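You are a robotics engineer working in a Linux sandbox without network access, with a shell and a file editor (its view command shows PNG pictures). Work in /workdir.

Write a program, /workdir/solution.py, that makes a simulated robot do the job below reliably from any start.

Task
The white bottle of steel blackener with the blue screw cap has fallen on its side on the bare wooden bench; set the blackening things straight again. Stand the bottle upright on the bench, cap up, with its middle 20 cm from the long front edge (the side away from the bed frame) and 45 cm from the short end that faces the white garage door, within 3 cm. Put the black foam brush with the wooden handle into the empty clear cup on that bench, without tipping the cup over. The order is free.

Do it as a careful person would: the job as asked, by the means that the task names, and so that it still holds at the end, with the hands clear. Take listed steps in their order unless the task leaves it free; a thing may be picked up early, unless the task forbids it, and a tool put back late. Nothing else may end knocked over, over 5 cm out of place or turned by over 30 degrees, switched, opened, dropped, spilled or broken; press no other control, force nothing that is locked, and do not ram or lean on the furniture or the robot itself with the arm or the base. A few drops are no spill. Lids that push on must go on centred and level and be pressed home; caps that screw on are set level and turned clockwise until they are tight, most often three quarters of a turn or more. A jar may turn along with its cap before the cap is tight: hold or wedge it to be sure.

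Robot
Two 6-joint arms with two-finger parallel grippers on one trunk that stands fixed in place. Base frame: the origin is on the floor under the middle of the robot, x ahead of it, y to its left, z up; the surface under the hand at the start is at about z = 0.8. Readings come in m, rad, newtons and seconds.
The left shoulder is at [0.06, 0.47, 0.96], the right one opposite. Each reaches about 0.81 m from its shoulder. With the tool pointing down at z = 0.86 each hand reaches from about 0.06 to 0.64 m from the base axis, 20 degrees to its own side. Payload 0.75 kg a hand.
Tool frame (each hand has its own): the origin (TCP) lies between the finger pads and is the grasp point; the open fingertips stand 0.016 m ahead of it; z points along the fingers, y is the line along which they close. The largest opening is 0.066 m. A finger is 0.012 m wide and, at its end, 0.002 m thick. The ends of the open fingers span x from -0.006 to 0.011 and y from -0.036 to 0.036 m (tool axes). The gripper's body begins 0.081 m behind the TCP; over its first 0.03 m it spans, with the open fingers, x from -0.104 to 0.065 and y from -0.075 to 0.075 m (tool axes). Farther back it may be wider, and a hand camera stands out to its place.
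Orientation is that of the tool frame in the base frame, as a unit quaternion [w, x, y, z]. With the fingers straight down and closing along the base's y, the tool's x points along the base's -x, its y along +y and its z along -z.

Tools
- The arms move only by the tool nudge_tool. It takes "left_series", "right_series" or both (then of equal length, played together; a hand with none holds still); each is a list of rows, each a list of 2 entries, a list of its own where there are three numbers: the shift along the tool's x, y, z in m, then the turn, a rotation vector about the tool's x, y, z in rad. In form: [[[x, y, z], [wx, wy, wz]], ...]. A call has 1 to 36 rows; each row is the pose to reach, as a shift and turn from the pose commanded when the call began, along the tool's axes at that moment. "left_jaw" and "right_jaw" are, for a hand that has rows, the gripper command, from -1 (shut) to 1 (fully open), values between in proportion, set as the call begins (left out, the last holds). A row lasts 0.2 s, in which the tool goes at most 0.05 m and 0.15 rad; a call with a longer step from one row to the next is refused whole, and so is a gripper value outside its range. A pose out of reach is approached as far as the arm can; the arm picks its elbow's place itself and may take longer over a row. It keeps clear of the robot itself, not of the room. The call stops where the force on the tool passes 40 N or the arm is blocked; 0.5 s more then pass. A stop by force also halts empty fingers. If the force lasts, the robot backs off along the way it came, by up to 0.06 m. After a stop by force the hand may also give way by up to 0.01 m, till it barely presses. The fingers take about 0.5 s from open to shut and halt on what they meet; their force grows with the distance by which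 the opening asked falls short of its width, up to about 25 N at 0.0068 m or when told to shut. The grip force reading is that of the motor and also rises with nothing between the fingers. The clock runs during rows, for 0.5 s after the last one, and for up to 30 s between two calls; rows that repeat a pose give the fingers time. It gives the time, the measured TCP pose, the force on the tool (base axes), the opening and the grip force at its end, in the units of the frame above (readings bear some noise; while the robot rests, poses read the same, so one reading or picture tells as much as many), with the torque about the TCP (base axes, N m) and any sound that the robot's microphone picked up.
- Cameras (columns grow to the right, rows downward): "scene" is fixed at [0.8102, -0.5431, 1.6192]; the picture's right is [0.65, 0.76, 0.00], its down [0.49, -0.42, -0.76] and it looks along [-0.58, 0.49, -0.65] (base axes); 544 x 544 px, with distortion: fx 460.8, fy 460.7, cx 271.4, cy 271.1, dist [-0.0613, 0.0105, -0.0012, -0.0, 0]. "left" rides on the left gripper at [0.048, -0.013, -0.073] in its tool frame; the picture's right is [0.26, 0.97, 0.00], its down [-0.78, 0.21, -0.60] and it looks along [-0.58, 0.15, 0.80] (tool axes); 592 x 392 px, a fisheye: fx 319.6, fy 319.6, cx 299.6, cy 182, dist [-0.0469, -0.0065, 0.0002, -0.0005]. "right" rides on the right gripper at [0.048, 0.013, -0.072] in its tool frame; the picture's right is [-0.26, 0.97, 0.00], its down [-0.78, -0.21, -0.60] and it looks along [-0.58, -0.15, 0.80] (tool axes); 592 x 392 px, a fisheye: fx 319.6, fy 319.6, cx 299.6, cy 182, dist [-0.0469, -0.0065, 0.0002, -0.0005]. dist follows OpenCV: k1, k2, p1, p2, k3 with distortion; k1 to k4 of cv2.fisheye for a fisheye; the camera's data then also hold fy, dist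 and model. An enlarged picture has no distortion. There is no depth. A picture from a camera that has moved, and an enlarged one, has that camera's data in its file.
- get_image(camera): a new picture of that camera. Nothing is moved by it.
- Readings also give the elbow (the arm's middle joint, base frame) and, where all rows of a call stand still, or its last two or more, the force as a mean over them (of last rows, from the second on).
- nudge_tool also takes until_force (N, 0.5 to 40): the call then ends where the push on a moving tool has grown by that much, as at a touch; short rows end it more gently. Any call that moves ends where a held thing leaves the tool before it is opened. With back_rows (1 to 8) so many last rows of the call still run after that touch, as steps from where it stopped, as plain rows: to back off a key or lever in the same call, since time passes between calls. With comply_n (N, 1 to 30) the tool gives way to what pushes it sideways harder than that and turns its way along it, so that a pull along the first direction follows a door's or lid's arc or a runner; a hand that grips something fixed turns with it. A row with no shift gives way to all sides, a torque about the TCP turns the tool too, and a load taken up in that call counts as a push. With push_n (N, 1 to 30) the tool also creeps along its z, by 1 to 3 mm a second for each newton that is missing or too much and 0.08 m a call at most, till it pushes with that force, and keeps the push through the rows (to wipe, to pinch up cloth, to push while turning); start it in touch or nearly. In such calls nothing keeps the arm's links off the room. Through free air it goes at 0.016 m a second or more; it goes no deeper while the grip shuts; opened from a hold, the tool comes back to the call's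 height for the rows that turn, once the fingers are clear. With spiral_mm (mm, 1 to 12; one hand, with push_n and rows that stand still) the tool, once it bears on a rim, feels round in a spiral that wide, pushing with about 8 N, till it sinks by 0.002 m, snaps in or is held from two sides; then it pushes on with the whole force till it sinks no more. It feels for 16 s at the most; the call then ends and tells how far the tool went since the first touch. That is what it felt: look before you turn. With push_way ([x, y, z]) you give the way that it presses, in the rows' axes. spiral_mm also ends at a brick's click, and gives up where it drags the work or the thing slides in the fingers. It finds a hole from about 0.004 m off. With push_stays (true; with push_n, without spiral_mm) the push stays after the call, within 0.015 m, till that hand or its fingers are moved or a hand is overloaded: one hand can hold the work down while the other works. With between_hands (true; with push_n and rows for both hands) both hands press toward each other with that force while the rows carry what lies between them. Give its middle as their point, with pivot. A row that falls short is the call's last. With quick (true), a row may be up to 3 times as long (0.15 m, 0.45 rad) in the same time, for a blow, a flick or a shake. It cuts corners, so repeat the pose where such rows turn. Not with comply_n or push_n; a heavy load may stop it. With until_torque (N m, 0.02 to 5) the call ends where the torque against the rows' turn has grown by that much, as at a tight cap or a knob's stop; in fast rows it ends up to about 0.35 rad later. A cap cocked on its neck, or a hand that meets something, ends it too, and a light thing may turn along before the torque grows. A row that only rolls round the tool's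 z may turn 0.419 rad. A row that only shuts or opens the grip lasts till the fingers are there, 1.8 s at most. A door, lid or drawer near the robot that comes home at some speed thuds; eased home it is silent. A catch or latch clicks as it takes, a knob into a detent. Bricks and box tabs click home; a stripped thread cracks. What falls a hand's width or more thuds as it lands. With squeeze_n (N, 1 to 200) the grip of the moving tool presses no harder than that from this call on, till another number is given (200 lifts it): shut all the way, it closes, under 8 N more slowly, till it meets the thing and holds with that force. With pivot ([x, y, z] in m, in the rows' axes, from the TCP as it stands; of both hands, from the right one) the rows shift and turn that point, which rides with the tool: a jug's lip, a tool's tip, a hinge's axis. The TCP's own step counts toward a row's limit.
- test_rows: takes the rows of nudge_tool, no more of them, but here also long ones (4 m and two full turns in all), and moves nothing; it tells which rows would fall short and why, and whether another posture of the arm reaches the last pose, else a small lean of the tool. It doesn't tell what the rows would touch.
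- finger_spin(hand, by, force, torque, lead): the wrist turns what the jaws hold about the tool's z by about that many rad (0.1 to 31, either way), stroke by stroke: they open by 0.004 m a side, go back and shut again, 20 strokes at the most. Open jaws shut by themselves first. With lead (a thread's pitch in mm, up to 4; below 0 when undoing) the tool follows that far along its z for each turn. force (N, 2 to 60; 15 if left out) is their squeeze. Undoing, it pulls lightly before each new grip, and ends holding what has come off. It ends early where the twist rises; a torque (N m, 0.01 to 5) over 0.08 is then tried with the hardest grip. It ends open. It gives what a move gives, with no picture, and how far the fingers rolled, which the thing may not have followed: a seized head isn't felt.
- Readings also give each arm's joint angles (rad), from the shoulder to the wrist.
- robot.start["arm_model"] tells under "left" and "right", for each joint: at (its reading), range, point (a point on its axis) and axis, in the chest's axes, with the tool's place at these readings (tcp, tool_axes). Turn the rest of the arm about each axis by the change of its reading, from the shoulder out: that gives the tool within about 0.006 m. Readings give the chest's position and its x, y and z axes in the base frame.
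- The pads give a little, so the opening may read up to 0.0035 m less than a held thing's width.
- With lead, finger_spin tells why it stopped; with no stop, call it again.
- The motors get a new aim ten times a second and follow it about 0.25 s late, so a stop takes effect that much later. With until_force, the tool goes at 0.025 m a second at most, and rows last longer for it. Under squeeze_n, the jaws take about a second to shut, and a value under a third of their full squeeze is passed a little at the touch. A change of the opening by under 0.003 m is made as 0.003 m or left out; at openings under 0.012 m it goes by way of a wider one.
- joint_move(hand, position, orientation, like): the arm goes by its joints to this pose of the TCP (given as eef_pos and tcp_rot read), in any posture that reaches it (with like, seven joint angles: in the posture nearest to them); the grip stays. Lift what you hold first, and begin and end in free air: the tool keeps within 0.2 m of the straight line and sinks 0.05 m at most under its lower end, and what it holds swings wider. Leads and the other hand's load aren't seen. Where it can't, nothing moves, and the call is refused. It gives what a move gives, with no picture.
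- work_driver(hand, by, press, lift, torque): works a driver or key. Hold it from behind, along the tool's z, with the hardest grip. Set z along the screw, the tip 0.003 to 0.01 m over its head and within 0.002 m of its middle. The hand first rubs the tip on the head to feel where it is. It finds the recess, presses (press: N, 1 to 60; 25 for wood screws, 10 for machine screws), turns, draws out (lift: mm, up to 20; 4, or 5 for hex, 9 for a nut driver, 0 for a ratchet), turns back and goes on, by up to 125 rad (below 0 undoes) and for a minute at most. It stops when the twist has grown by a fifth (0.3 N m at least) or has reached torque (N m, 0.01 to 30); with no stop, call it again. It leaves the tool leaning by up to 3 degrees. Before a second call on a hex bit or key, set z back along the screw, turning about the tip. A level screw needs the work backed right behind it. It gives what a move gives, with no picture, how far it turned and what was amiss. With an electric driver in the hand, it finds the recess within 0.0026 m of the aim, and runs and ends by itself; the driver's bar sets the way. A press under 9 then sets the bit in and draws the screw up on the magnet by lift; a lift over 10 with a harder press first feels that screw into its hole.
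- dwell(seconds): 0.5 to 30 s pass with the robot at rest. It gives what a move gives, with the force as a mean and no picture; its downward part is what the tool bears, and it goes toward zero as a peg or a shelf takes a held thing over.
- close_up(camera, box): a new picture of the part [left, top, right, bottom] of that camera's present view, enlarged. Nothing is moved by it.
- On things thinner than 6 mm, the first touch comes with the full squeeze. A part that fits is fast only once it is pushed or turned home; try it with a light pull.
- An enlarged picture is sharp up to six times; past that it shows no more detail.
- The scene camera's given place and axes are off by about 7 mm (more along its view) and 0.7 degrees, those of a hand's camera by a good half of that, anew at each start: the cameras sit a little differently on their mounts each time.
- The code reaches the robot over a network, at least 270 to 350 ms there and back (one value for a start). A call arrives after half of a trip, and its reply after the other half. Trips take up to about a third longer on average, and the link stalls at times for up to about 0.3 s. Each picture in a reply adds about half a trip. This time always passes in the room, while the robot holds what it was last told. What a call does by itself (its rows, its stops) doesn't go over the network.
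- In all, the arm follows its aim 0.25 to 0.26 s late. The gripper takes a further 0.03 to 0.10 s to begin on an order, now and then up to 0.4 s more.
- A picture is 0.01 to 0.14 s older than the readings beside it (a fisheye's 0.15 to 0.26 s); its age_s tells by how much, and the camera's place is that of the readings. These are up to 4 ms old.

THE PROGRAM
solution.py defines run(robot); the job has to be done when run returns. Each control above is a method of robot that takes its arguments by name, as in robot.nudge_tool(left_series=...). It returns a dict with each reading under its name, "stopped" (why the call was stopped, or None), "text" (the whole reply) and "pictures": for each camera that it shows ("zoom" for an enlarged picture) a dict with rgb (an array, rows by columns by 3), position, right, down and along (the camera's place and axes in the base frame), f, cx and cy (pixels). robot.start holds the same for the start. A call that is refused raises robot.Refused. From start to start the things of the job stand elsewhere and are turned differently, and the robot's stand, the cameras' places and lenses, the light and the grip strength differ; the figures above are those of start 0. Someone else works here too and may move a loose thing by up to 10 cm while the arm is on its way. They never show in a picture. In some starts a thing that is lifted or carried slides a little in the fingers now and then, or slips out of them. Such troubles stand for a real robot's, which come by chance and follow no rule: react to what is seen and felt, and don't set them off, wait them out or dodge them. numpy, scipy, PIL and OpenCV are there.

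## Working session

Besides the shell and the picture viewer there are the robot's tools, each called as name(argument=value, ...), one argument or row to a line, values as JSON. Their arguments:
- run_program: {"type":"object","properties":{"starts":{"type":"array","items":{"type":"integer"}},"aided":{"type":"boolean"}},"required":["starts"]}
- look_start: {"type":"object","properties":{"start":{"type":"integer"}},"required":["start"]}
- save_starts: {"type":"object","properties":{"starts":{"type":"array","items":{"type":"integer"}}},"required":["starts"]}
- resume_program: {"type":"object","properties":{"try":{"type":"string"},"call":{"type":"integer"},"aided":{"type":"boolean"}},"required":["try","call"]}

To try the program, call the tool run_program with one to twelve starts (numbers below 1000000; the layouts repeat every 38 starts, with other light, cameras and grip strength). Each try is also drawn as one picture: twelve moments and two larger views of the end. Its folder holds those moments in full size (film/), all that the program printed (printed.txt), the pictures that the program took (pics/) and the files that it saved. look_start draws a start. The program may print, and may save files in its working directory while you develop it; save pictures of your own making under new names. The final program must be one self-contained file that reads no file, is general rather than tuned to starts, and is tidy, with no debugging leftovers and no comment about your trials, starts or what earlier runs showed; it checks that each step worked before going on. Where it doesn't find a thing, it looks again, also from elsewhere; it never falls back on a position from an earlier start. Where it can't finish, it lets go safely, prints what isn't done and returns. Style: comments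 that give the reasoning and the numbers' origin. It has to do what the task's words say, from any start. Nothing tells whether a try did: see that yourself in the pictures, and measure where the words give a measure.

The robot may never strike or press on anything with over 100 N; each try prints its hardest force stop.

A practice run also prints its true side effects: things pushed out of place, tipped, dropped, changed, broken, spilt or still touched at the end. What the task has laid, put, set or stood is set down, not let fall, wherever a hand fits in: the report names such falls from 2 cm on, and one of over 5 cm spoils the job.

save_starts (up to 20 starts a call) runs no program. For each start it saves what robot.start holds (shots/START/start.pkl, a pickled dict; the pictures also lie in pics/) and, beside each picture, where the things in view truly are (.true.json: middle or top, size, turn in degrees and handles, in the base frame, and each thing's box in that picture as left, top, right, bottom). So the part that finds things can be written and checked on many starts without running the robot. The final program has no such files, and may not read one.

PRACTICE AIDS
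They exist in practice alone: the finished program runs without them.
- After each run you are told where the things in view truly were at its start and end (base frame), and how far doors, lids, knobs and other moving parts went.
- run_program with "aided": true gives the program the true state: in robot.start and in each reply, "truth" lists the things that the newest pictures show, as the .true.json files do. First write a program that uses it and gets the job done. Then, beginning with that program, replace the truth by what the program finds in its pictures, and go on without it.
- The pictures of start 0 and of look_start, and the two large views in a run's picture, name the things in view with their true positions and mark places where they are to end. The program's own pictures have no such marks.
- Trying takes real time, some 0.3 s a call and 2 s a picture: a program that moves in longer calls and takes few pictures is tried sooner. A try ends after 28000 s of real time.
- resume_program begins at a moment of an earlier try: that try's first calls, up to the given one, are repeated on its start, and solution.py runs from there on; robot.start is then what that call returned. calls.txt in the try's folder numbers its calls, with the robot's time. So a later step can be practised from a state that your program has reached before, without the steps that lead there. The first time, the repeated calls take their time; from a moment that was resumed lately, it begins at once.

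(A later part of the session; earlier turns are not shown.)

```bash
cd /workdir; ls; ls src dev runs; wc -l src/*; cat src/a_geom.py src/b_grain.py
```

```text
dev
pics
runs
shots
solution.py
src
start0
dev:
base.py
build.sh
chk.py
e1.py
e2.py
e3.py
e4.py
kin.py
ld.py
lib.py
m_scene0.png
m_scene12.png
m_scene24.png
m_scene36.png
mont.py
mot.py
o.png
pics.py
pnpbox.py
rec.py
t.py
t_cal.py
t_col.py
t_find.py
t_find2.py
t_fit.py
t_fit2.py
t_hull.py
t_plan.py
t_plan2.py
t_reg.py
t_reg2.py
t_shape.py
t_tip.py
t_tip2.py
tab.py
tex0.py

runs:
002_start1
004_start0
005_start6
006_start6
007_start0
007_start14
007_start20
007_start6
008_start23
009_start23
010_start0
010_start1
010_start10
010_start11
010_start2
010_start3
010_start4
010_start5
010_start6
010_start7
010_start8
010_start9
011_start0

src:
a_geom.py
b_grain.py
c_arm.py
d_things.py
e_place.py
f_job.py
  208 src/a_geom.py
  228 src/b_grain.py
  218 src/c_arm.py
  332 src/d_things.py
  255 src/e_place.py
  339 src/f_job.py
 1580 total
import copy
import itertools
from collections import namedtuple

import cv2
import numpy as np
from scipy import ndimage
from scipy.optimize import least_squares
from scipy.spatial import cKDTree
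from scipy.spatial.transform import Rotation

BENCH_Z = 0.8                      # height of the bench top (task text)
UP = np.array([0.0, 0.0, 1.0])


# ----------------------------------------------------------------- geometry

def unit(v):
    v = np.asarray(v, float)
    return v / (np.linalg.norm(v, axis=-1, keepdims=True) + 1e-12)


def turn(vector):
    """Rotation matrix of a rotation vector."""
    return Rotation.from_rotvec(vector).as_matrix()


def turn_vector(R):
    return Rotation.from_matrix(np.array(R)).as_rotvec()


def heading(angle):
    """Level unit vector at this angle from the base's x axis."""
    return np.stack([np.cos(angle), np.sin(angle), np.zeros(np.shape(angle))], -1)


def frame(z, x):
    """Axes with the given z, and with x as near to the given one as that allows."""
    z = unit(z)
    x = unit(np.asarray(x, float) - z * np.dot(x, z))
    return np.array([x, np.cross(z, x), z]).T


def angle_between(a, b):
    return float(np.arccos(np.clip(np.dot(unit(a), unit(b)), -1, 1)))


def about(axis, angles):
    """Stack of rotations about y (axis 1) or z (axis 2)."""
    i, j = (2, 0) if axis == 1 else (0, 1)
    R = np.zeros(np.shape(angles) + (3, 3))
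    R[..., axis, axis] = 1
    R[..., i, i] = R[..., j, j] = np.cos(angles)
    R[..., j, i] = np.sin(angles)
    R[..., i, j] = -R[..., j, i]
    return R


def ramp(x, zero, one):
    return np.clip((x - zero) / (one - zero), 0, 1)


class Pose:
    """A place p and axes R, or a stack of them.

    a @ b chains two poses, and pose(points) maps a point or a list of points out of its frame.
    """

    def __init__(self, p, R=np.eye(3)):
        p, R = np.asarray(p, float), np.asarray(R, float)
        stack = np.broadcast_shapes(p.shape[:-1], R.shape[:-2])
        self.p, self.R = np.broadcast_to(p, stack + (3,)), np.broadcast_to(R, stack + (3, 3))

    def __getitem__(self, index):
        index = index if isinstance(index, tuple) else (index,)
        return Pose(self.p[index + np.s_[:,]], self.R[index + np.s_[:, :]])

    def __matmul__(self, other):
        return Pose(self.p + (self.R @ other.p[..., None])[..., 0], self.R @ other.R)

    def __call__(self, points):
        turned = np.asarray(points, float) @ np.swapaxes(self.R, -1, -2)
        return turned + (self.p if np.ndim(points) == 1 else self.p[..., None, :])

    def inverse(self):
        return Pose((0, 0, 0), np.swapaxes(self.R, -1, -2)) @ Pose(-self.p)

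    def shifted(self, shift):
        return Pose(self.p + shift, self.R)

    def nudged(self, six):
        """Shifted by six[:3] and turned on the spot by six[3:], both in the outer frame."""
        return Pose(self.p + six[..., :3], turn(six[..., 3:]) @ self.R)

    def minus(self, other):
        """The six numbers that nudge `other` onto this pose."""
        return np.r_[self.p - other.p, turn_vector(self.R @ other.R.T)]


class View:
    """A picture with its lens and its camera's pose; `given` stays as the robot stated it."""

    def __init__(self, picture):
        self.rgb = np.ascontiguousarray(picture["rgb"][..., :3])
        self.maps = {}                 # colour maps, made when first needed
        self.hidden = None             # pixels that the robot's own fingers cover
        u, _, vt = np.linalg.svd(np.array([picture["right"], picture["down"], picture["along"]], float).T)
        self.pose = self.given = Pose(picture["position"], u @ vt)
        self.f = np.array([picture["f"], picture.get("fy", picture["f"])], float)
        self.c = np.array([picture["cx"], picture["cy"]], float)
        self.fisheye = picture.get("model") == "fisheye"
        self.k = np.zeros(5)
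        dist = picture.get("dist")
        if dist is not None:
            self.k[:len(dist)] = dist

    def placed(self, pose):
        view = copy.copy(self)
        view.pose = pose
        return view

    def project(self, points):
        """Pixels of points; those out of the lens's sight land far outside the picture."""
        x, y, z = np.moveaxis((np.asarray(points, float) - self.pose.p) @ self.pose.R, -1, 0)
        k = self.k
        if self.fisheye:
            r = np.hypot(x, y) + 1e-12
            t = np.arctan2(r, z)
            t2 = np.minimum(t, 1.35) ** 2          # the polynomial folds back beyond the picture's corners
            s = t * (1 + t2 * (k[0] + t2 * (k[1] + t2 * (k[2] + t2 * k[3])))) / r
            a, b = s * x, s * y
        else:
            z = np.maximum(z, 1e-3)
            a, b = x / z, y / z
            r2 = np.minimum(a * a + b * b, 2.0)
            s = 1 + r2 * (k[0] + r2 * (k[1] + r2 * k[4]))
            a, b = (a * s + 2 * k[2] * a * b + k[3] * (r2 + 2 * a * a),
                    b * s + k[2] * (r2 + 2 * b * b) + 2 * k[3] * a * b)
        return np.clip(np.stack([a, b], -1) * self.f + self.c, -1e4, 1e4)

    def lens_rays(self, pixels):
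        """Unit rays of pixels in the camera's own axes."""
        a, b = np.moveaxis((np.asarray(pixels, float) - self.c) / self.f, -1, 0)
        k = self.k
        if self.fisheye:
            r = t = np.hypot(a, b) + 1e-12
            for _ in range(10):
                t2 = np.minimum(t, 1.35) ** 2
                t = r / (1 + t2 * (k[0] + t2 * (k[1] + t2 * (k[2] + t2 * k[3]))))
            return np.stack([np.sin(t) * a / r, np.sin(t) * b / r, np.cos(t)], -1)
        x, y = a, b
        for _ in range(8):
            r2 = x * x + y * y
            s = 1 + r2 * (k[0] + r2 * (k[1] + r2 * k[4]))
            x, y = ((a - 2 * k[2] * x * y - k[3] * (r2 + 2 * x * x)) / s,
                    (b - k[2] * (r2 + 2 * y * y) - 2 * k[3] * x * y) / s)
        return unit(np.stack([x, y, np.ones_like(x)], -1))

    def at_height(self, pixels, z):
        return hit_level(self.pose, self.lens_rays(pixels), z)

    def contains(self, pixels, margin=0):
        h, w = self.rgb.shape[:2]
        u, v = np.moveaxis(np.asarray(pixels), -1, 0)
        return (u >= margin) & (u <= w - 1 - margin) & (v >= margin) & (v <= h - 1 - margin)

    def open_pixels(self):
        return np.ones(self.rgb.shape[:2], bool) if self.hidden is None else ~self.hidden

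    def shows(self, pixels):
        """Whether pixels lie in the picture and beside the fingers."""
        inside = self.contains(pixels, 1)
        if self.hidden is None:
            return inside
        u, v = np.moveaxis(np.round(pixels).astype(int), -1, 0) * inside
        return inside & ~self.hidden[v, u]


def hit_level(pose, lens_rays, z=BENCH_Z):
    """Where a camera's rays meet the level plane at height z."""
    d = lens_rays @ pose.R.T
    return pose.p + d * ((z - pose.p[2]) / np.minimum(d[..., 2], -1e-3))[..., None]


def sample(image, pixels, border=cv2.BORDER_CONSTANT):
    """Bilinear values of an image at any array of pixels."""
    pixels = np.asarray(pixels, np.float32)
    flat = pixels.reshape(-1, 2)
    rows = -(-len(flat) // 1024)
    padded = np.resize(flat, (rows * 1024, 2)).reshape(rows, 1024, 2)      # remap wants a 2-D layout
    out = cv2.remap(image, padded, None, cv2.INTER_LINEAR, borderMode=border)
    return out.reshape((-1,) + image.shape[2:])[:len(flat)].reshape(pixels.shape[:-1] + image.shape[2:])


def blur(image, sigma):
    return cv2.GaussianBlur(image, (0, 0), sigma)


def disc(radius):
    return cv2.getStructuringElement(cv2.MORPH_ELLIPSE, (2 * radius + 1, 2 * radius + 1))


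def shrink(mask, radius):
    return cv2.erode(mask.astype(np.uint8), disc(radius)) > 0


def grow(mask, radius):
    return cv2.dilate(mask.astype(np.uint8), disc(radius)) > 0


# ------------------------------------------- placing cameras by the wood's grain
#
# The hands' cameras point 2 to 6 degrees from where they are read, which is 1 to 3 cm on the
# bench. The grain and knots of the top lie in one known plane, so matching them between
# pictures gives each camera's real pose in one common frame.

CELL = 0.0015                      # m per cell of the view from above; knots are 4 to 15 mm
ORIGIN = np.array([0.15, -0.75])   # the view covers all that the arms can reach ahead of the stand
CELLS = (600, 1132)
PATCH = 44                         # cells; holds several grain lines yet bears a few degrees of turn


def cell_to_point(cells, z=BENCH_Z):
    xy = ORIGIN + np.asarray(cells, float) * CELL
    return np.concatenate([xy, np.full(xy.shape[:-1] + (1,), z)], -1)


def from_above(view, image, z=BENCH_Z):
    """`image`, taken in `view`, laid on the level plane z; and the m per pixel there (inf outside)."""
    coarse = np.stack(np.meshgrid(*[np.arange(1.5, n, 4) for n in CELLS], indexing="ij"), -1)
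    points = cell_to_point(coarse, z)
    pixels = view.project(points).astype(np.float32)
    distance = np.linalg.norm(points - view.pose.p, axis=-1)
    footprint = distance ** 2 / (view.f[0] * max(view.pose.p[2] - z, 1e-3))
    pixels = cv2.resize(pixels, CELLS[::-1])
    footprint = cv2.resize(footprint.astype(np.float32), CELLS[::-1])
    footprint[~view.contains(pixels, 2)] = np.inf
    return cv2.remap(image, pixels, None, cv2.INTER_LINEAR), footprint


class Grain:
    """Fine texture of the bright, edge-free parts of the bench, seen from above."""

    def __init__(self, texture, weight):
        self.texture, self.weight = texture, weight
        self.known = (weight > 0).astype(np.float32)

    @classmethod
    def of(cls, view):
        # Blue counts most: on pale wood it is the last channel to saturate.
        light = view.rgb.astype(np.float32) @ np.float32([0.15, 0.3, 0.55])
        near = (view.pose.p[2] - BENCH_Z) * 1.3 / view.f[0]
        light = blur(light, float(np.clip(0.4 * CELL / near, 0.3, 2.0)))
        top, footprint = from_above(view, light)
        seen = footprint < 0.006
        if seen.sum() < 500:
            return cls(np.zeros(CELLS, np.float32), np.zeros(CELLS, np.float32))
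        log = np.log(top + 5)
        knotless = cv2.morphologyEx(log, cv2.MORPH_CLOSE, disc(4))
        edge = cv2.morphologyEx(knotless, cv2.MORPH_GRADIENT, disc(2)) > 0.16
        bright = knotless > np.percentile(log[seen], 85) - 0.6
        known = shrink(seen & bright & ~edge & (top < 251), 2).astype(np.float32)
        if known.sum() < 500:
            return cls(np.zeros(CELLS, np.float32), np.zeros(CELLS, np.float32))

        def mean(sigma):
            return blur(log * known, sigma) / (blur(known, sigma) + 1e-4)

        detail = mean(1.0) - mean(4.0)
        typical = np.median(np.abs(detail[known > 0])) + 1e-4
        return cls(np.tanh(detail / (7 * typical)) * known, known / np.maximum(footprint, CELL) ** 2)

    @classmethod
    def merged(cls, grains):
        weight = sum(g.weight for g in grains)
        return cls(sum(g.texture * g.weight for g in grains) / (weight + 1e-9), weight)


def likeness_maps(grain, reference, reach):
    """Centres of patches of `grain`, and their correlation with `reference` for shifts within `reach` cells."""
    half, centres, maps = PATCH // 2, [], []
    texture = np.pad(reference.texture, reach)
    known = np.pad(reference.known, reach)
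    filled = cv2.blur(grain.known, (PATCH, PATCH))
    stride = half if grain.known.sum() > 25 * PATCH ** 2 else half * 2 // 3
    for i in range(half, CELLS[0] - half, stride):
        for j in range(half, CELLS[1] - half, stride):
            if filled[i, j] < 0.45:
                continue
            own = np.s_[i - half:i + half, j - half:j + half]
            wide = np.s_[i - half:i + half + 2 * reach, j - half:j + half + 2 * reach]
            if known[wide].mean() < 0.15:
                continue
            t, m = grain.texture[own], grain.known[own]

            def corr(a, b):
                return np.maximum(cv2.matchTemplate(a, b, cv2.TM_CCORR), 0)

            # The constant keeps small or blank overlaps from scoring by chance.
            power = np.sqrt(corr(known[wide], t * t) * corr(texture[wide] ** 2, m)) + 6.0
            maps.append(cv2.matchTemplate(texture[wide], t, cv2.TM_CCORR) / power)
            centres.append(np.array(ndimage.center_of_mass(t * t + 1e-6 * m)) + (i - half, j - half))
    return np.array(centres).reshape(-1, 2), np.array(maps, np.float32)


def peak_of(likeness, around=None, within=None):
    """Best shift of a likeness map to a fraction of a cell, and the root of its sharpness; or None."""
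    reach = len(likeness) // 2
    search = likeness
    if around is not None:
        i, j = np.ogrid[-reach:reach + 1, -reach:reach + 1]
        search = np.where(np.hypot(i - around[0], j - around[1]) <= within, likeness, -1)
    i, j = np.unravel_index(np.argmax(search), search.shape)
    if search[i, j] < 0.33 or not (0 < i < 2 * reach and 0 < j < 2 * reach):
        return None
    n = likeness[i - 1:i + 2, j - 1:j + 2].astype(float)
    cross = (n[0, 2] + n[2, 0] - n[0, 0] - n[2, 2]) / 4
    bend = np.array([[2 * n[1, 1] - n[0, 1] - n[2, 1], cross], [cross, 2 * n[1, 1] - n[1, 0] - n[1, 2]]])
    if n.max() > n[1, 1] or np.linalg.eigvalsh(bend)[0] < 0.003:
        return None
    slope = np.array([n[2, 1] - n[0, 1], n[1, 2] - n[1, 0]]) / 2
    shift = np.array([i, j]) - reach + np.clip(np.linalg.solve(bend, slope), -1, 1)
    return shift, np.linalg.cholesky(bend).T * n[1, 1]


class Ties:
    """Rays of one camera with the places on the bench where a reference shows the same grain."""

    def __init__(self, pose, centres, peaks):
        kept = [k for k, peak in enumerate(peaks) if peak is not None]
        shifts = np.array([peaks[k][0] for k in kept]).reshape(-1, 2)
        self.rays = unit(pose.inverse()(cell_to_point(centres[kept])))
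        self.places = cell_to_point(centres[kept] + shifts)
        # A clean peak (sharpness near 0.1) is good to about 0.6 mm.
        self.weights = np.array([peaks[k][1] for k in kept]).reshape(-1, 2, 2) / 0.00015

    def __len__(self):
        return len(self.rays)

    def misfit(self, pose, places=None):
        miss = hit_level(pose, self.rays) - (self.places if places is None else places)
        return np.einsum("nij,nj->ni", self.weights, miss[:, :2])


def softened(misfit):
    """Residuals whose squares follow Cauchy's loss, so that false ties pull little."""
    square = (misfit ** 2).sum(-1, keepdims=True) + 1e-9
    return (misfit * np.sqrt(2 * np.log1p(square / 2) / square)).ravel()


def close_ties(view, reference, grain=None):
    centres, maps = likeness_maps(grain or Grain.of(view), reference, 5)
    return Ties(view.pose, centres, [peak_of(m) for m in maps])


HAND_DOUBT = np.r_[[0.012] * 3, [0.06] * 3]       # of a hand camera's stated pose (task text), m and rad
SCENE_DOUBT = np.r_[[0.007] * 3, [0.012] * 3]


def register(view, reference):
    """The view moved to where its grain fits the reference, and the pose's spread in m; or None."""
    reach, start = 48, view.pose
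    centres, maps = likeness_maps(Grain.of(view), reference, reach)
    peaks = [peak_of(m) for m in maps]
    ties = Ties(start, centres, peaks)
    if len(ties) < 3:
        return None
    # Any two best peaks give a turn of the camera; keep the turn that most patches agree with.
    rays = unit(start.inverse()(cell_to_point(centres)))
    lenient = np.array([cv2.dilate(m, disc(3)) for m in maps])
    rng = np.random.default_rng(0)
    best = (0, None)
    for _ in range(min(300, len(ties) ** 2)):
        pair = rng.choice(len(ties), 2, replace=False)
        own, wanted = ties.rays[pair] @ start.R.T, unit(ties.places[pair] - start.p)
        if angle_between(*own) < 0.12 or abs(angle_between(*own) - angle_between(*wanted)) > 0.05:
            continue
        spin = frame(wanted.sum(0), wanted[0]) @ frame(own.sum(0), own[0]).T
        if np.linalg.norm(turn_vector(spin)) > 0.25:
            continue
        shifts = (hit_level(Pose(start.p, spin @ start.R), rays)[:, :2] - ORIGIN) / CELL - centres
        i, j = np.clip(np.round(shifts).astype(int) + reach, 0, 2 * reach).T
        score = (np.maximum(lenient[np.arange(len(maps)), i, j] - 0.25, 0) ** 2).sum()
        if score > best[0]:
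            best = (score, shifts, Pose(start.p, spin @ start.R))
    if best[1] is None:
        return None
    ties, pose = Ties(start, centres, [peak_of(m, s, 5) for m, s in zip(maps, best[1])]), best[2]
    for round_ in range(3):
        if len(ties) < 5:
            return None
        slack = (4.0, 1.5, 1.0)[round_]          # the first ties come from a skewed view and are rough
        fit = least_squares(lambda six: np.r_[softened(ties.misfit(start.nudged(six)) / slack), six / HAND_DOUBT],
                            pose.minus(start), x_scale=HAND_DOUBT, max_nfev=40)
        pose = start.nudged(fit.x)
        if round_ < 2:
            ties = close_ties(view.placed(pose), reference)
    good = (np.linalg.norm(ties.misfit(pose), axis=1) < 2).sum()
    if good < 8 or good < 0.5 * len(ties) or np.linalg.norm(fit.x[:3]) > 0.05:
        return None
    placed = view.placed(pose)
    placed.ties, placed.good = len(ties), good
    placed.spread = float(np.sqrt(np.trace(np.linalg.inv(fit.jac.T @ fit.jac)[:3, :3])))
    return placed


def adjust(cameras):
    """Refine together the poses of cameras, each a list of views that share one pose.

    Two pictures of a plane fix its slope, and the hands' known places fix the scale, so this
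    also takes out most of the error in the scene camera's stated pose.
    """
    grains = [Grain.merged([Grain.of(v) for v in views]) for views in cameras]
    poses = [views[0].pose for views in cameras]
    given = [views[0].given for views in cameras]
    doubt = np.array([HAND_DOUBT if views[0].fisheye else SCENE_DOUBT for views in cameras])
    links = []
    for a in range(len(cameras)):
        for b in range(a):
            if (grains[a].known * grains[b].known).sum() > 2 * PATCH ** 2:
                ties = close_ties(cameras[a][0], grains[b], grains[a])
                if len(ties) >= 4:
                    links.append((a, b, ties, unit(poses[b].inverse()(ties.places))))

    def residuals(x):
        now = [g.nudged(six) for g, six in zip(given, x.reshape(-1, 6) * doubt)]
        out = [x]
        for a, b, ties, rays in links:
            # Judged in camera a's picture: judged on the bench, shrinking everything would pay.
            seen = hit_level(poses[a], now[a].inverse()(hit_level(now[b], rays)))
            out.append(softened(ties.misfit(poses[a], seen) / 1.5))
        return np.concatenate(out)

    x = np.array([p.minus(g) for p, g in zip(poses, given)]) / doubt
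    x = least_squares(residuals, x.ravel(), max_nfev=25).x.reshape(-1, 6) * doubt
    return [[v.placed(g.nudged(six)) for v in views] for views, g, six in zip(cameras, given, x)]
```

```bash
cd /workdir; cat src/c_arm.py
```

```text
# --------------------------------------------------------------------- arms

OPEN = 0.066                       # widest opening of the fingers, m
# Angles used here: azimuth, lean of the upper arm, elbow, forearm roll, wrist bend, wrist twist.
# The limits lie inside the joints' ranges, and keep the elbow and wrist off their straight
# (singular) postures, where the robot could pick another posture than the planned one.
LOW = np.array([-1.9, -0.85, 0.35, -2.0, 0.30, -2.92])
HIGH = np.array([1.9, 1.25, 2.60, 2.0, 2.12, 2.92])
# Corner of a fingertip that is nearest the hand's camera, in tool axes (text and pictures).
TIP_CORNER = np.array([0.0084, OPEN / 2, 0.0155])
# Balls round a finger (how far outside its pad, z, radius) and round the hand (x, y, z, radius).
FINGER_BALLS = [(0.002, 0.010, 0.007), (0.007, -0.010, 0.011), (0.013, -0.036, 0.017), (0.020, -0.066, 0.023)]
HAND_BALLS = [(0, -0.05, -0.105, 0.03), (0, 0, -0.105, 0.03), (0, 0.05, -0.105, 0.03), (0, 0, -0.15, 0.042),
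              (-0.082, 0, -0.105, 0.032), (-0.045, 0, -0.125, 0.028)]
# A joint comes to rest this far (rad) short of its aim; a little under what the readings show.
FRICTION = np.array([0.002, 0.012, 0.006, 0.002, 0.004, 0.002])
FAST, STEADY, SLOW = 0.04, 0.02, 0.01                 # m per row of 0.2 s


class Setback(Exception):
    """A step did not work out."""


def between(a, b, step=0.04):
    """Straight way from angles a to angles b, without a."""
    n = int(np.abs(b - a).max() / step) + 1
    return a + (b - a) * (np.arange(1, n + 1) / n)[:, None]


class Arm:
    """One arm. Its `q` and `tool` are the real ones: the readings corrected by the calibration."""

    def __init__(self, robot, side):
        self.robot, self.side, self.sign = robot, side, 1 if side == "left" else -1
        model, chest = robot.start["arm_model"][side], np.array(robot.start["chest position"])
        shoulder, elbow, wrist = (chest + model["point"][k] for k in (1, 3, 5))
        self.shoulder = shoulder
        self.links = np.linalg.norm(np.diff([shoulder, elbow, wrist, chest + model["tcp"]], axis=0), axis=1)
        self.offsets = np.zeros(6)                    # real minus read angles
        self.to_tool = Pose((0, 0, 0))                # real tool in the frame at the chain's end
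        self.fixes = []                               # (read angles, registered view)
        self.hidden = None                            # pixels of its camera that the open fingers cover
        self.sag = np.zeros(6)                        # read minus commanded angles, friction apart
        self.sides = np.zeros(6)                      # the way each joint last went
        self.note(robot.start)
        self.command = self.read
        self.to_camera = self.stated_mount = self.read.inverse() @ View(robot.start["pictures"][side]).given

    def note(self, reply):
        w, x, y, z = reply[self.side + "_tcp_rot"]
        self.read = Pose(reply[self.side + "_eef_pos"], Rotation.from_quat([x, y, z, w]).as_matrix())
        self.gap = reply[self.side + "_finger_gap"]

    def chain(self, q):
        """Poses of the chain's end, and places of the elbow and wrist, for any stack of angles."""
        base = about(2, q[..., 0])
        fore = base @ about(1, q[..., 1] + q[..., 2])
        R = fore @ about(2, q[..., 3]) @ about(1, q[..., 4]) @ about(2, q[..., 5])
        elbow = self.shoulder + self.links[0] * (base @ about(1, q[..., 1]))[..., 2]
        wrist = elbow + self.links[1] * fore[..., 2]
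        return Pose(wrist + self.links[2] * R[..., 2], R), elbow, wrist

    def solve(self, end):
        """Angles for poses of the chain's end; the elbow's is 0 where they are out of reach."""
        upper, fore, last = self.links
        w = end.p - last * end.R[..., 2] - self.shoulder
        out = np.hypot(w[..., 0], w[..., 1])
        elbow = np.arccos(np.clip((out ** 2 + w[..., 2] ** 2 - upper ** 2 - fore ** 2) / (2 * upper * fore), -1, 1))
        azimuth = np.arctan2(w[..., 1], w[..., 0])
        lean = np.arctan2(out, w[..., 2]) - np.arctan2(fore * np.sin(elbow), upper + fore * np.cos(elbow))
        M = np.swapaxes(about(2, azimuth) @ about(1, lean + elbow), -1, -2) @ end.R
        return np.stack([azimuth, lean, elbow, np.arctan2(M[..., 1, 2], M[..., 0, 2]),
                         np.arccos(np.clip(M[..., 2, 2], -1, 1)), np.arctan2(M[..., 2, 1], -M[..., 2, 0])], -1)

    def angles(self, tools):
        return self.solve(tools @ self.to_tool.inverse())

    def tool_at(self, q):
        return self.chain(q)[0] @ self.to_tool

    def camera_at(self, q):
        return self.chain(q)[0] @ self.to_camera

    @property
    def q(self):
        return self.solve(self.read) + self.offsets

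    @property
    def tool(self):
        return self.tool_at(self.q)

    def balls(self, q, gap):
        """Centres (..., n, 3) and radii of balls that cover the hand and the forearm; fingertips first."""
        end, elbow, wrist = self.chain(q)
        fingers = [(0.003, side * (gap / 2 + y), z, r) for y, z, r in FINGER_BALLS for side in (-1, 1)]
        hand = np.array(fingers + HAND_BALLS + [(0.054, -self.sign * 0.013, -0.081, 0.018)])
        fore = wrist[..., None, :] + (elbow - wrist)[..., None, :] * np.linspace(0, 1, 6)[:, None]
        return np.concatenate([(end @ self.to_tool)(hand[:, :3]), fore], -2), np.r_[hand[:, 3], [0.042] * 6]

    def rows_to(self, way, pace):
        """Commanded poses along a way of real angles, at `pace` m and about three times as many rad a row.

        Each joint is aimed past its goal by its friction, on the side that it is going.
        """
        aims, last = [self.solve(self.command)], self.q
        for q in way:
            goes = np.abs(q - last) > 0.002           # less is the readings' noise
            self.sides, last = np.where(goes, np.sign(q - last), self.sides), np.where(goes, q, last)
            aims.append(q - self.offsets - self.sag + FRICTION * self.sides)
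        aims = np.array(aims)
        ends = self.chain(aims)[0]
        turns = np.arccos(np.clip((np.einsum("nij,nij->n", ends.R[1:], ends.R[:-1]) - 1) / 2, -1, 1))
        steps = np.max([np.linalg.norm(np.diff(ends.p, axis=0), axis=1) / pace, turns / min(0.13, 3 * pace + 0.03),
                        np.abs(np.diff(aims, axis=0)).max(1) / 0.16], axis=0)
        clock = np.r_[0, np.cumsum(steps + 1e-6)]
        n = int(np.ceil(clock[-1] * 1.05))
        times = np.arange(1, n + 1) / n * clock[-1]
        return self.chain(np.stack([np.interp(times, clock, a) for a in aims.T], -1))[0]

    def follow(self, way, pace, touching=False, **options):
        play({self: self.rows_to(way, pace)}, touching, **options)

    def settle(self, q, within=0.002):
        """Creep on till the readings put the tool at these angles."""
        for _ in range(3):
            miss = self.tool.minus(self.tool_at(q))
            if np.linalg.norm(miss[:3]) < within and np.linalg.norm(miss[3:]) < 8 * within:
                return
            self.follow([q], SLOW)

    def jaw(self, gap):
        return {self.side + "_jaw": float(2 * gap / OPEN - 1)}

    def grip(self, gap):
        """Open or shut the fingers on the spot."""
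        play({self: self.command.shifted(np.zeros((3, 3)))}, True, **self.jaw(gap))


def play(moves, touching=False, **options):
    """Run {arm: stack of commanded poses} together; a stop by the robot raises Setback."""
    length = max(len(poses.p) for poses in moves.values()) + 1          # the extra row lets the arm catch up
    for first in range(0, length, 36):
        call, ends = dict(options), {}
        for arm, poses in moves.items():
            part = poses[np.minimum(np.arange(first, min(first + 36, length)), len(poses.p) - 1)]
            steps = arm.command.inverse() @ part
            call[arm.side + "_series"] = np.stack([steps.p, turn_vector(steps.R)], 1).tolist()
            ends[arm] = part[-1]
        reply = arm.robot.nudge_tool(**call)
        for arm, end in ends.items():
            arm.note(reply)
            arm.command = arm.read if reply["stopped"] else end         # a stop resets the robot's aim
        if reply["stopped"]:
            raise Setback("the robot stopped: %s" % reply["stopped"])
    for arm in () if touching else moves:             # a touch would pass for sag
        arm.sag = np.clip(arm.solve(arm.read) - arm.solve(arm.command) + FRICTION * arm.sides, -0.05, 0.05)


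def picture(robot, camera, box=None):
    if box is None:
        return View(robot.get_image(camera=camera)["pictures"][camera])
    return View(robot.close_up(camera=camera, box=[int(b) for b in box])["pictures"]["zoom"])


def calibrate(arms, free_map):
    """Fit each arm's joint offsets and camera mount to its registered pictures.

    With free_map the map may also slide, turn and scale on the bench; the returned function
    carries a pose of the old map into the new one.
    """
    middle = np.array([0.4, 0.0, BENCH_Z])
    # Wrist joints bear most of the 2 to 6 degrees; the mount is off by about 4 mm and 0.4 degrees.
    doubt = np.r_[[0.015] * 3, [0.05] * 3, [0.004] * 3, [0.007] * 3]
    map_doubt = np.array([0.02, 0.02, 0.02, 0.01]) * (1 if free_map else 0)

    def carried(x):
        dx, dy, yaw, scale = x[:4] * map_doubt
        Q = turn(UP * yaw)
        return lambda pose: Pose(middle + (dx, dy, 0) + (1 + scale) * Q @ (pose.p - middle), Q @ pose.R)

    def residuals(x):
        out, carry = [x], carried(x)
        for arm, own in zip(arms, x[4:].reshape(-1, 12) * doubt):
            mount = arm.stated_mount.nudged(own[6:])
            for read, view in arm.fixes:
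                miss = (arm.chain(read + own[:6])[0] @ mount).minus(carry(view.pose))
                # The model follows the registered poses to about 1 mm and 0.15 degrees.
                spread = np.hypot(view.spread, 0.001)
                out.append(softened(miss[None] / np.r_[[spread] * 3, [2.5 * spread] * 3] / 2.5) * 2.5)
        return np.concatenate(out)

    x = least_squares(residuals, np.zeros(4 + 12 * len(arms)), max_nfev=30).x
    carry = carried(x)
    for arm, own in zip(arms, x[4:].reshape(-1, 12) * doubt):
        arm.offsets, arm.to_camera = own[:6], arm.stated_mount.nudged(own[6:])
        arm.fixes = [(read, view.placed(carry(view.pose))) for read, view in arm.fixes]
    return carry


def find_fingers(arm, views):
    """Note which pixels the open fingers hide, and place the real tool by their tips' corners."""
    # The fingers are dark in every picture, while each spot behind them is bright in some.
    light = np.max([blur(v.rgb.astype(np.float32).mean(2), 0.7) for v in views], axis=0)
    own = views[0].placed(arm.to_camera)
    corners, found = np.array([TIP_CORNER * (1, side, 1) for side in (-1, 1)]), []
    arm.hidden = grow(light < 0.4 * np.percentile(light, 70), 4)
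    for corner in corners:
        u, v = np.round(own.project(corner)).astype(int) - 35
        crop = cv2.resize(light[v:v + 71, u:u + 71], None, fx=4, fy=4, interpolation=cv2.INTER_CUBIC)
        parts = ndimage.label(crop <= np.percentile(crop, [3, 50]) @ (0.6, 0.4))[0]
        rows, columns = np.nonzero(parts == np.bincount(parts[parts > 0]).argmax())
        k = np.argmax(-np.sign(corner[1]) * 0.5 * columns - 0.85 * rows)     # farthest up and inward
        found.append((u + (columns[k] - 1.5) / 4, v + (rows[k] - 1.5) / 4))
    fit = least_squares(lambda d: np.r_[(own.project(corners + d) - found).ravel(), d / 0.004], np.zeros(3))
    if np.abs(fit.fun[:4]).max() < 3 and np.linalg.norm(fit.x) < 0.009:
        arm.to_tool = Pose(fit.x)
```

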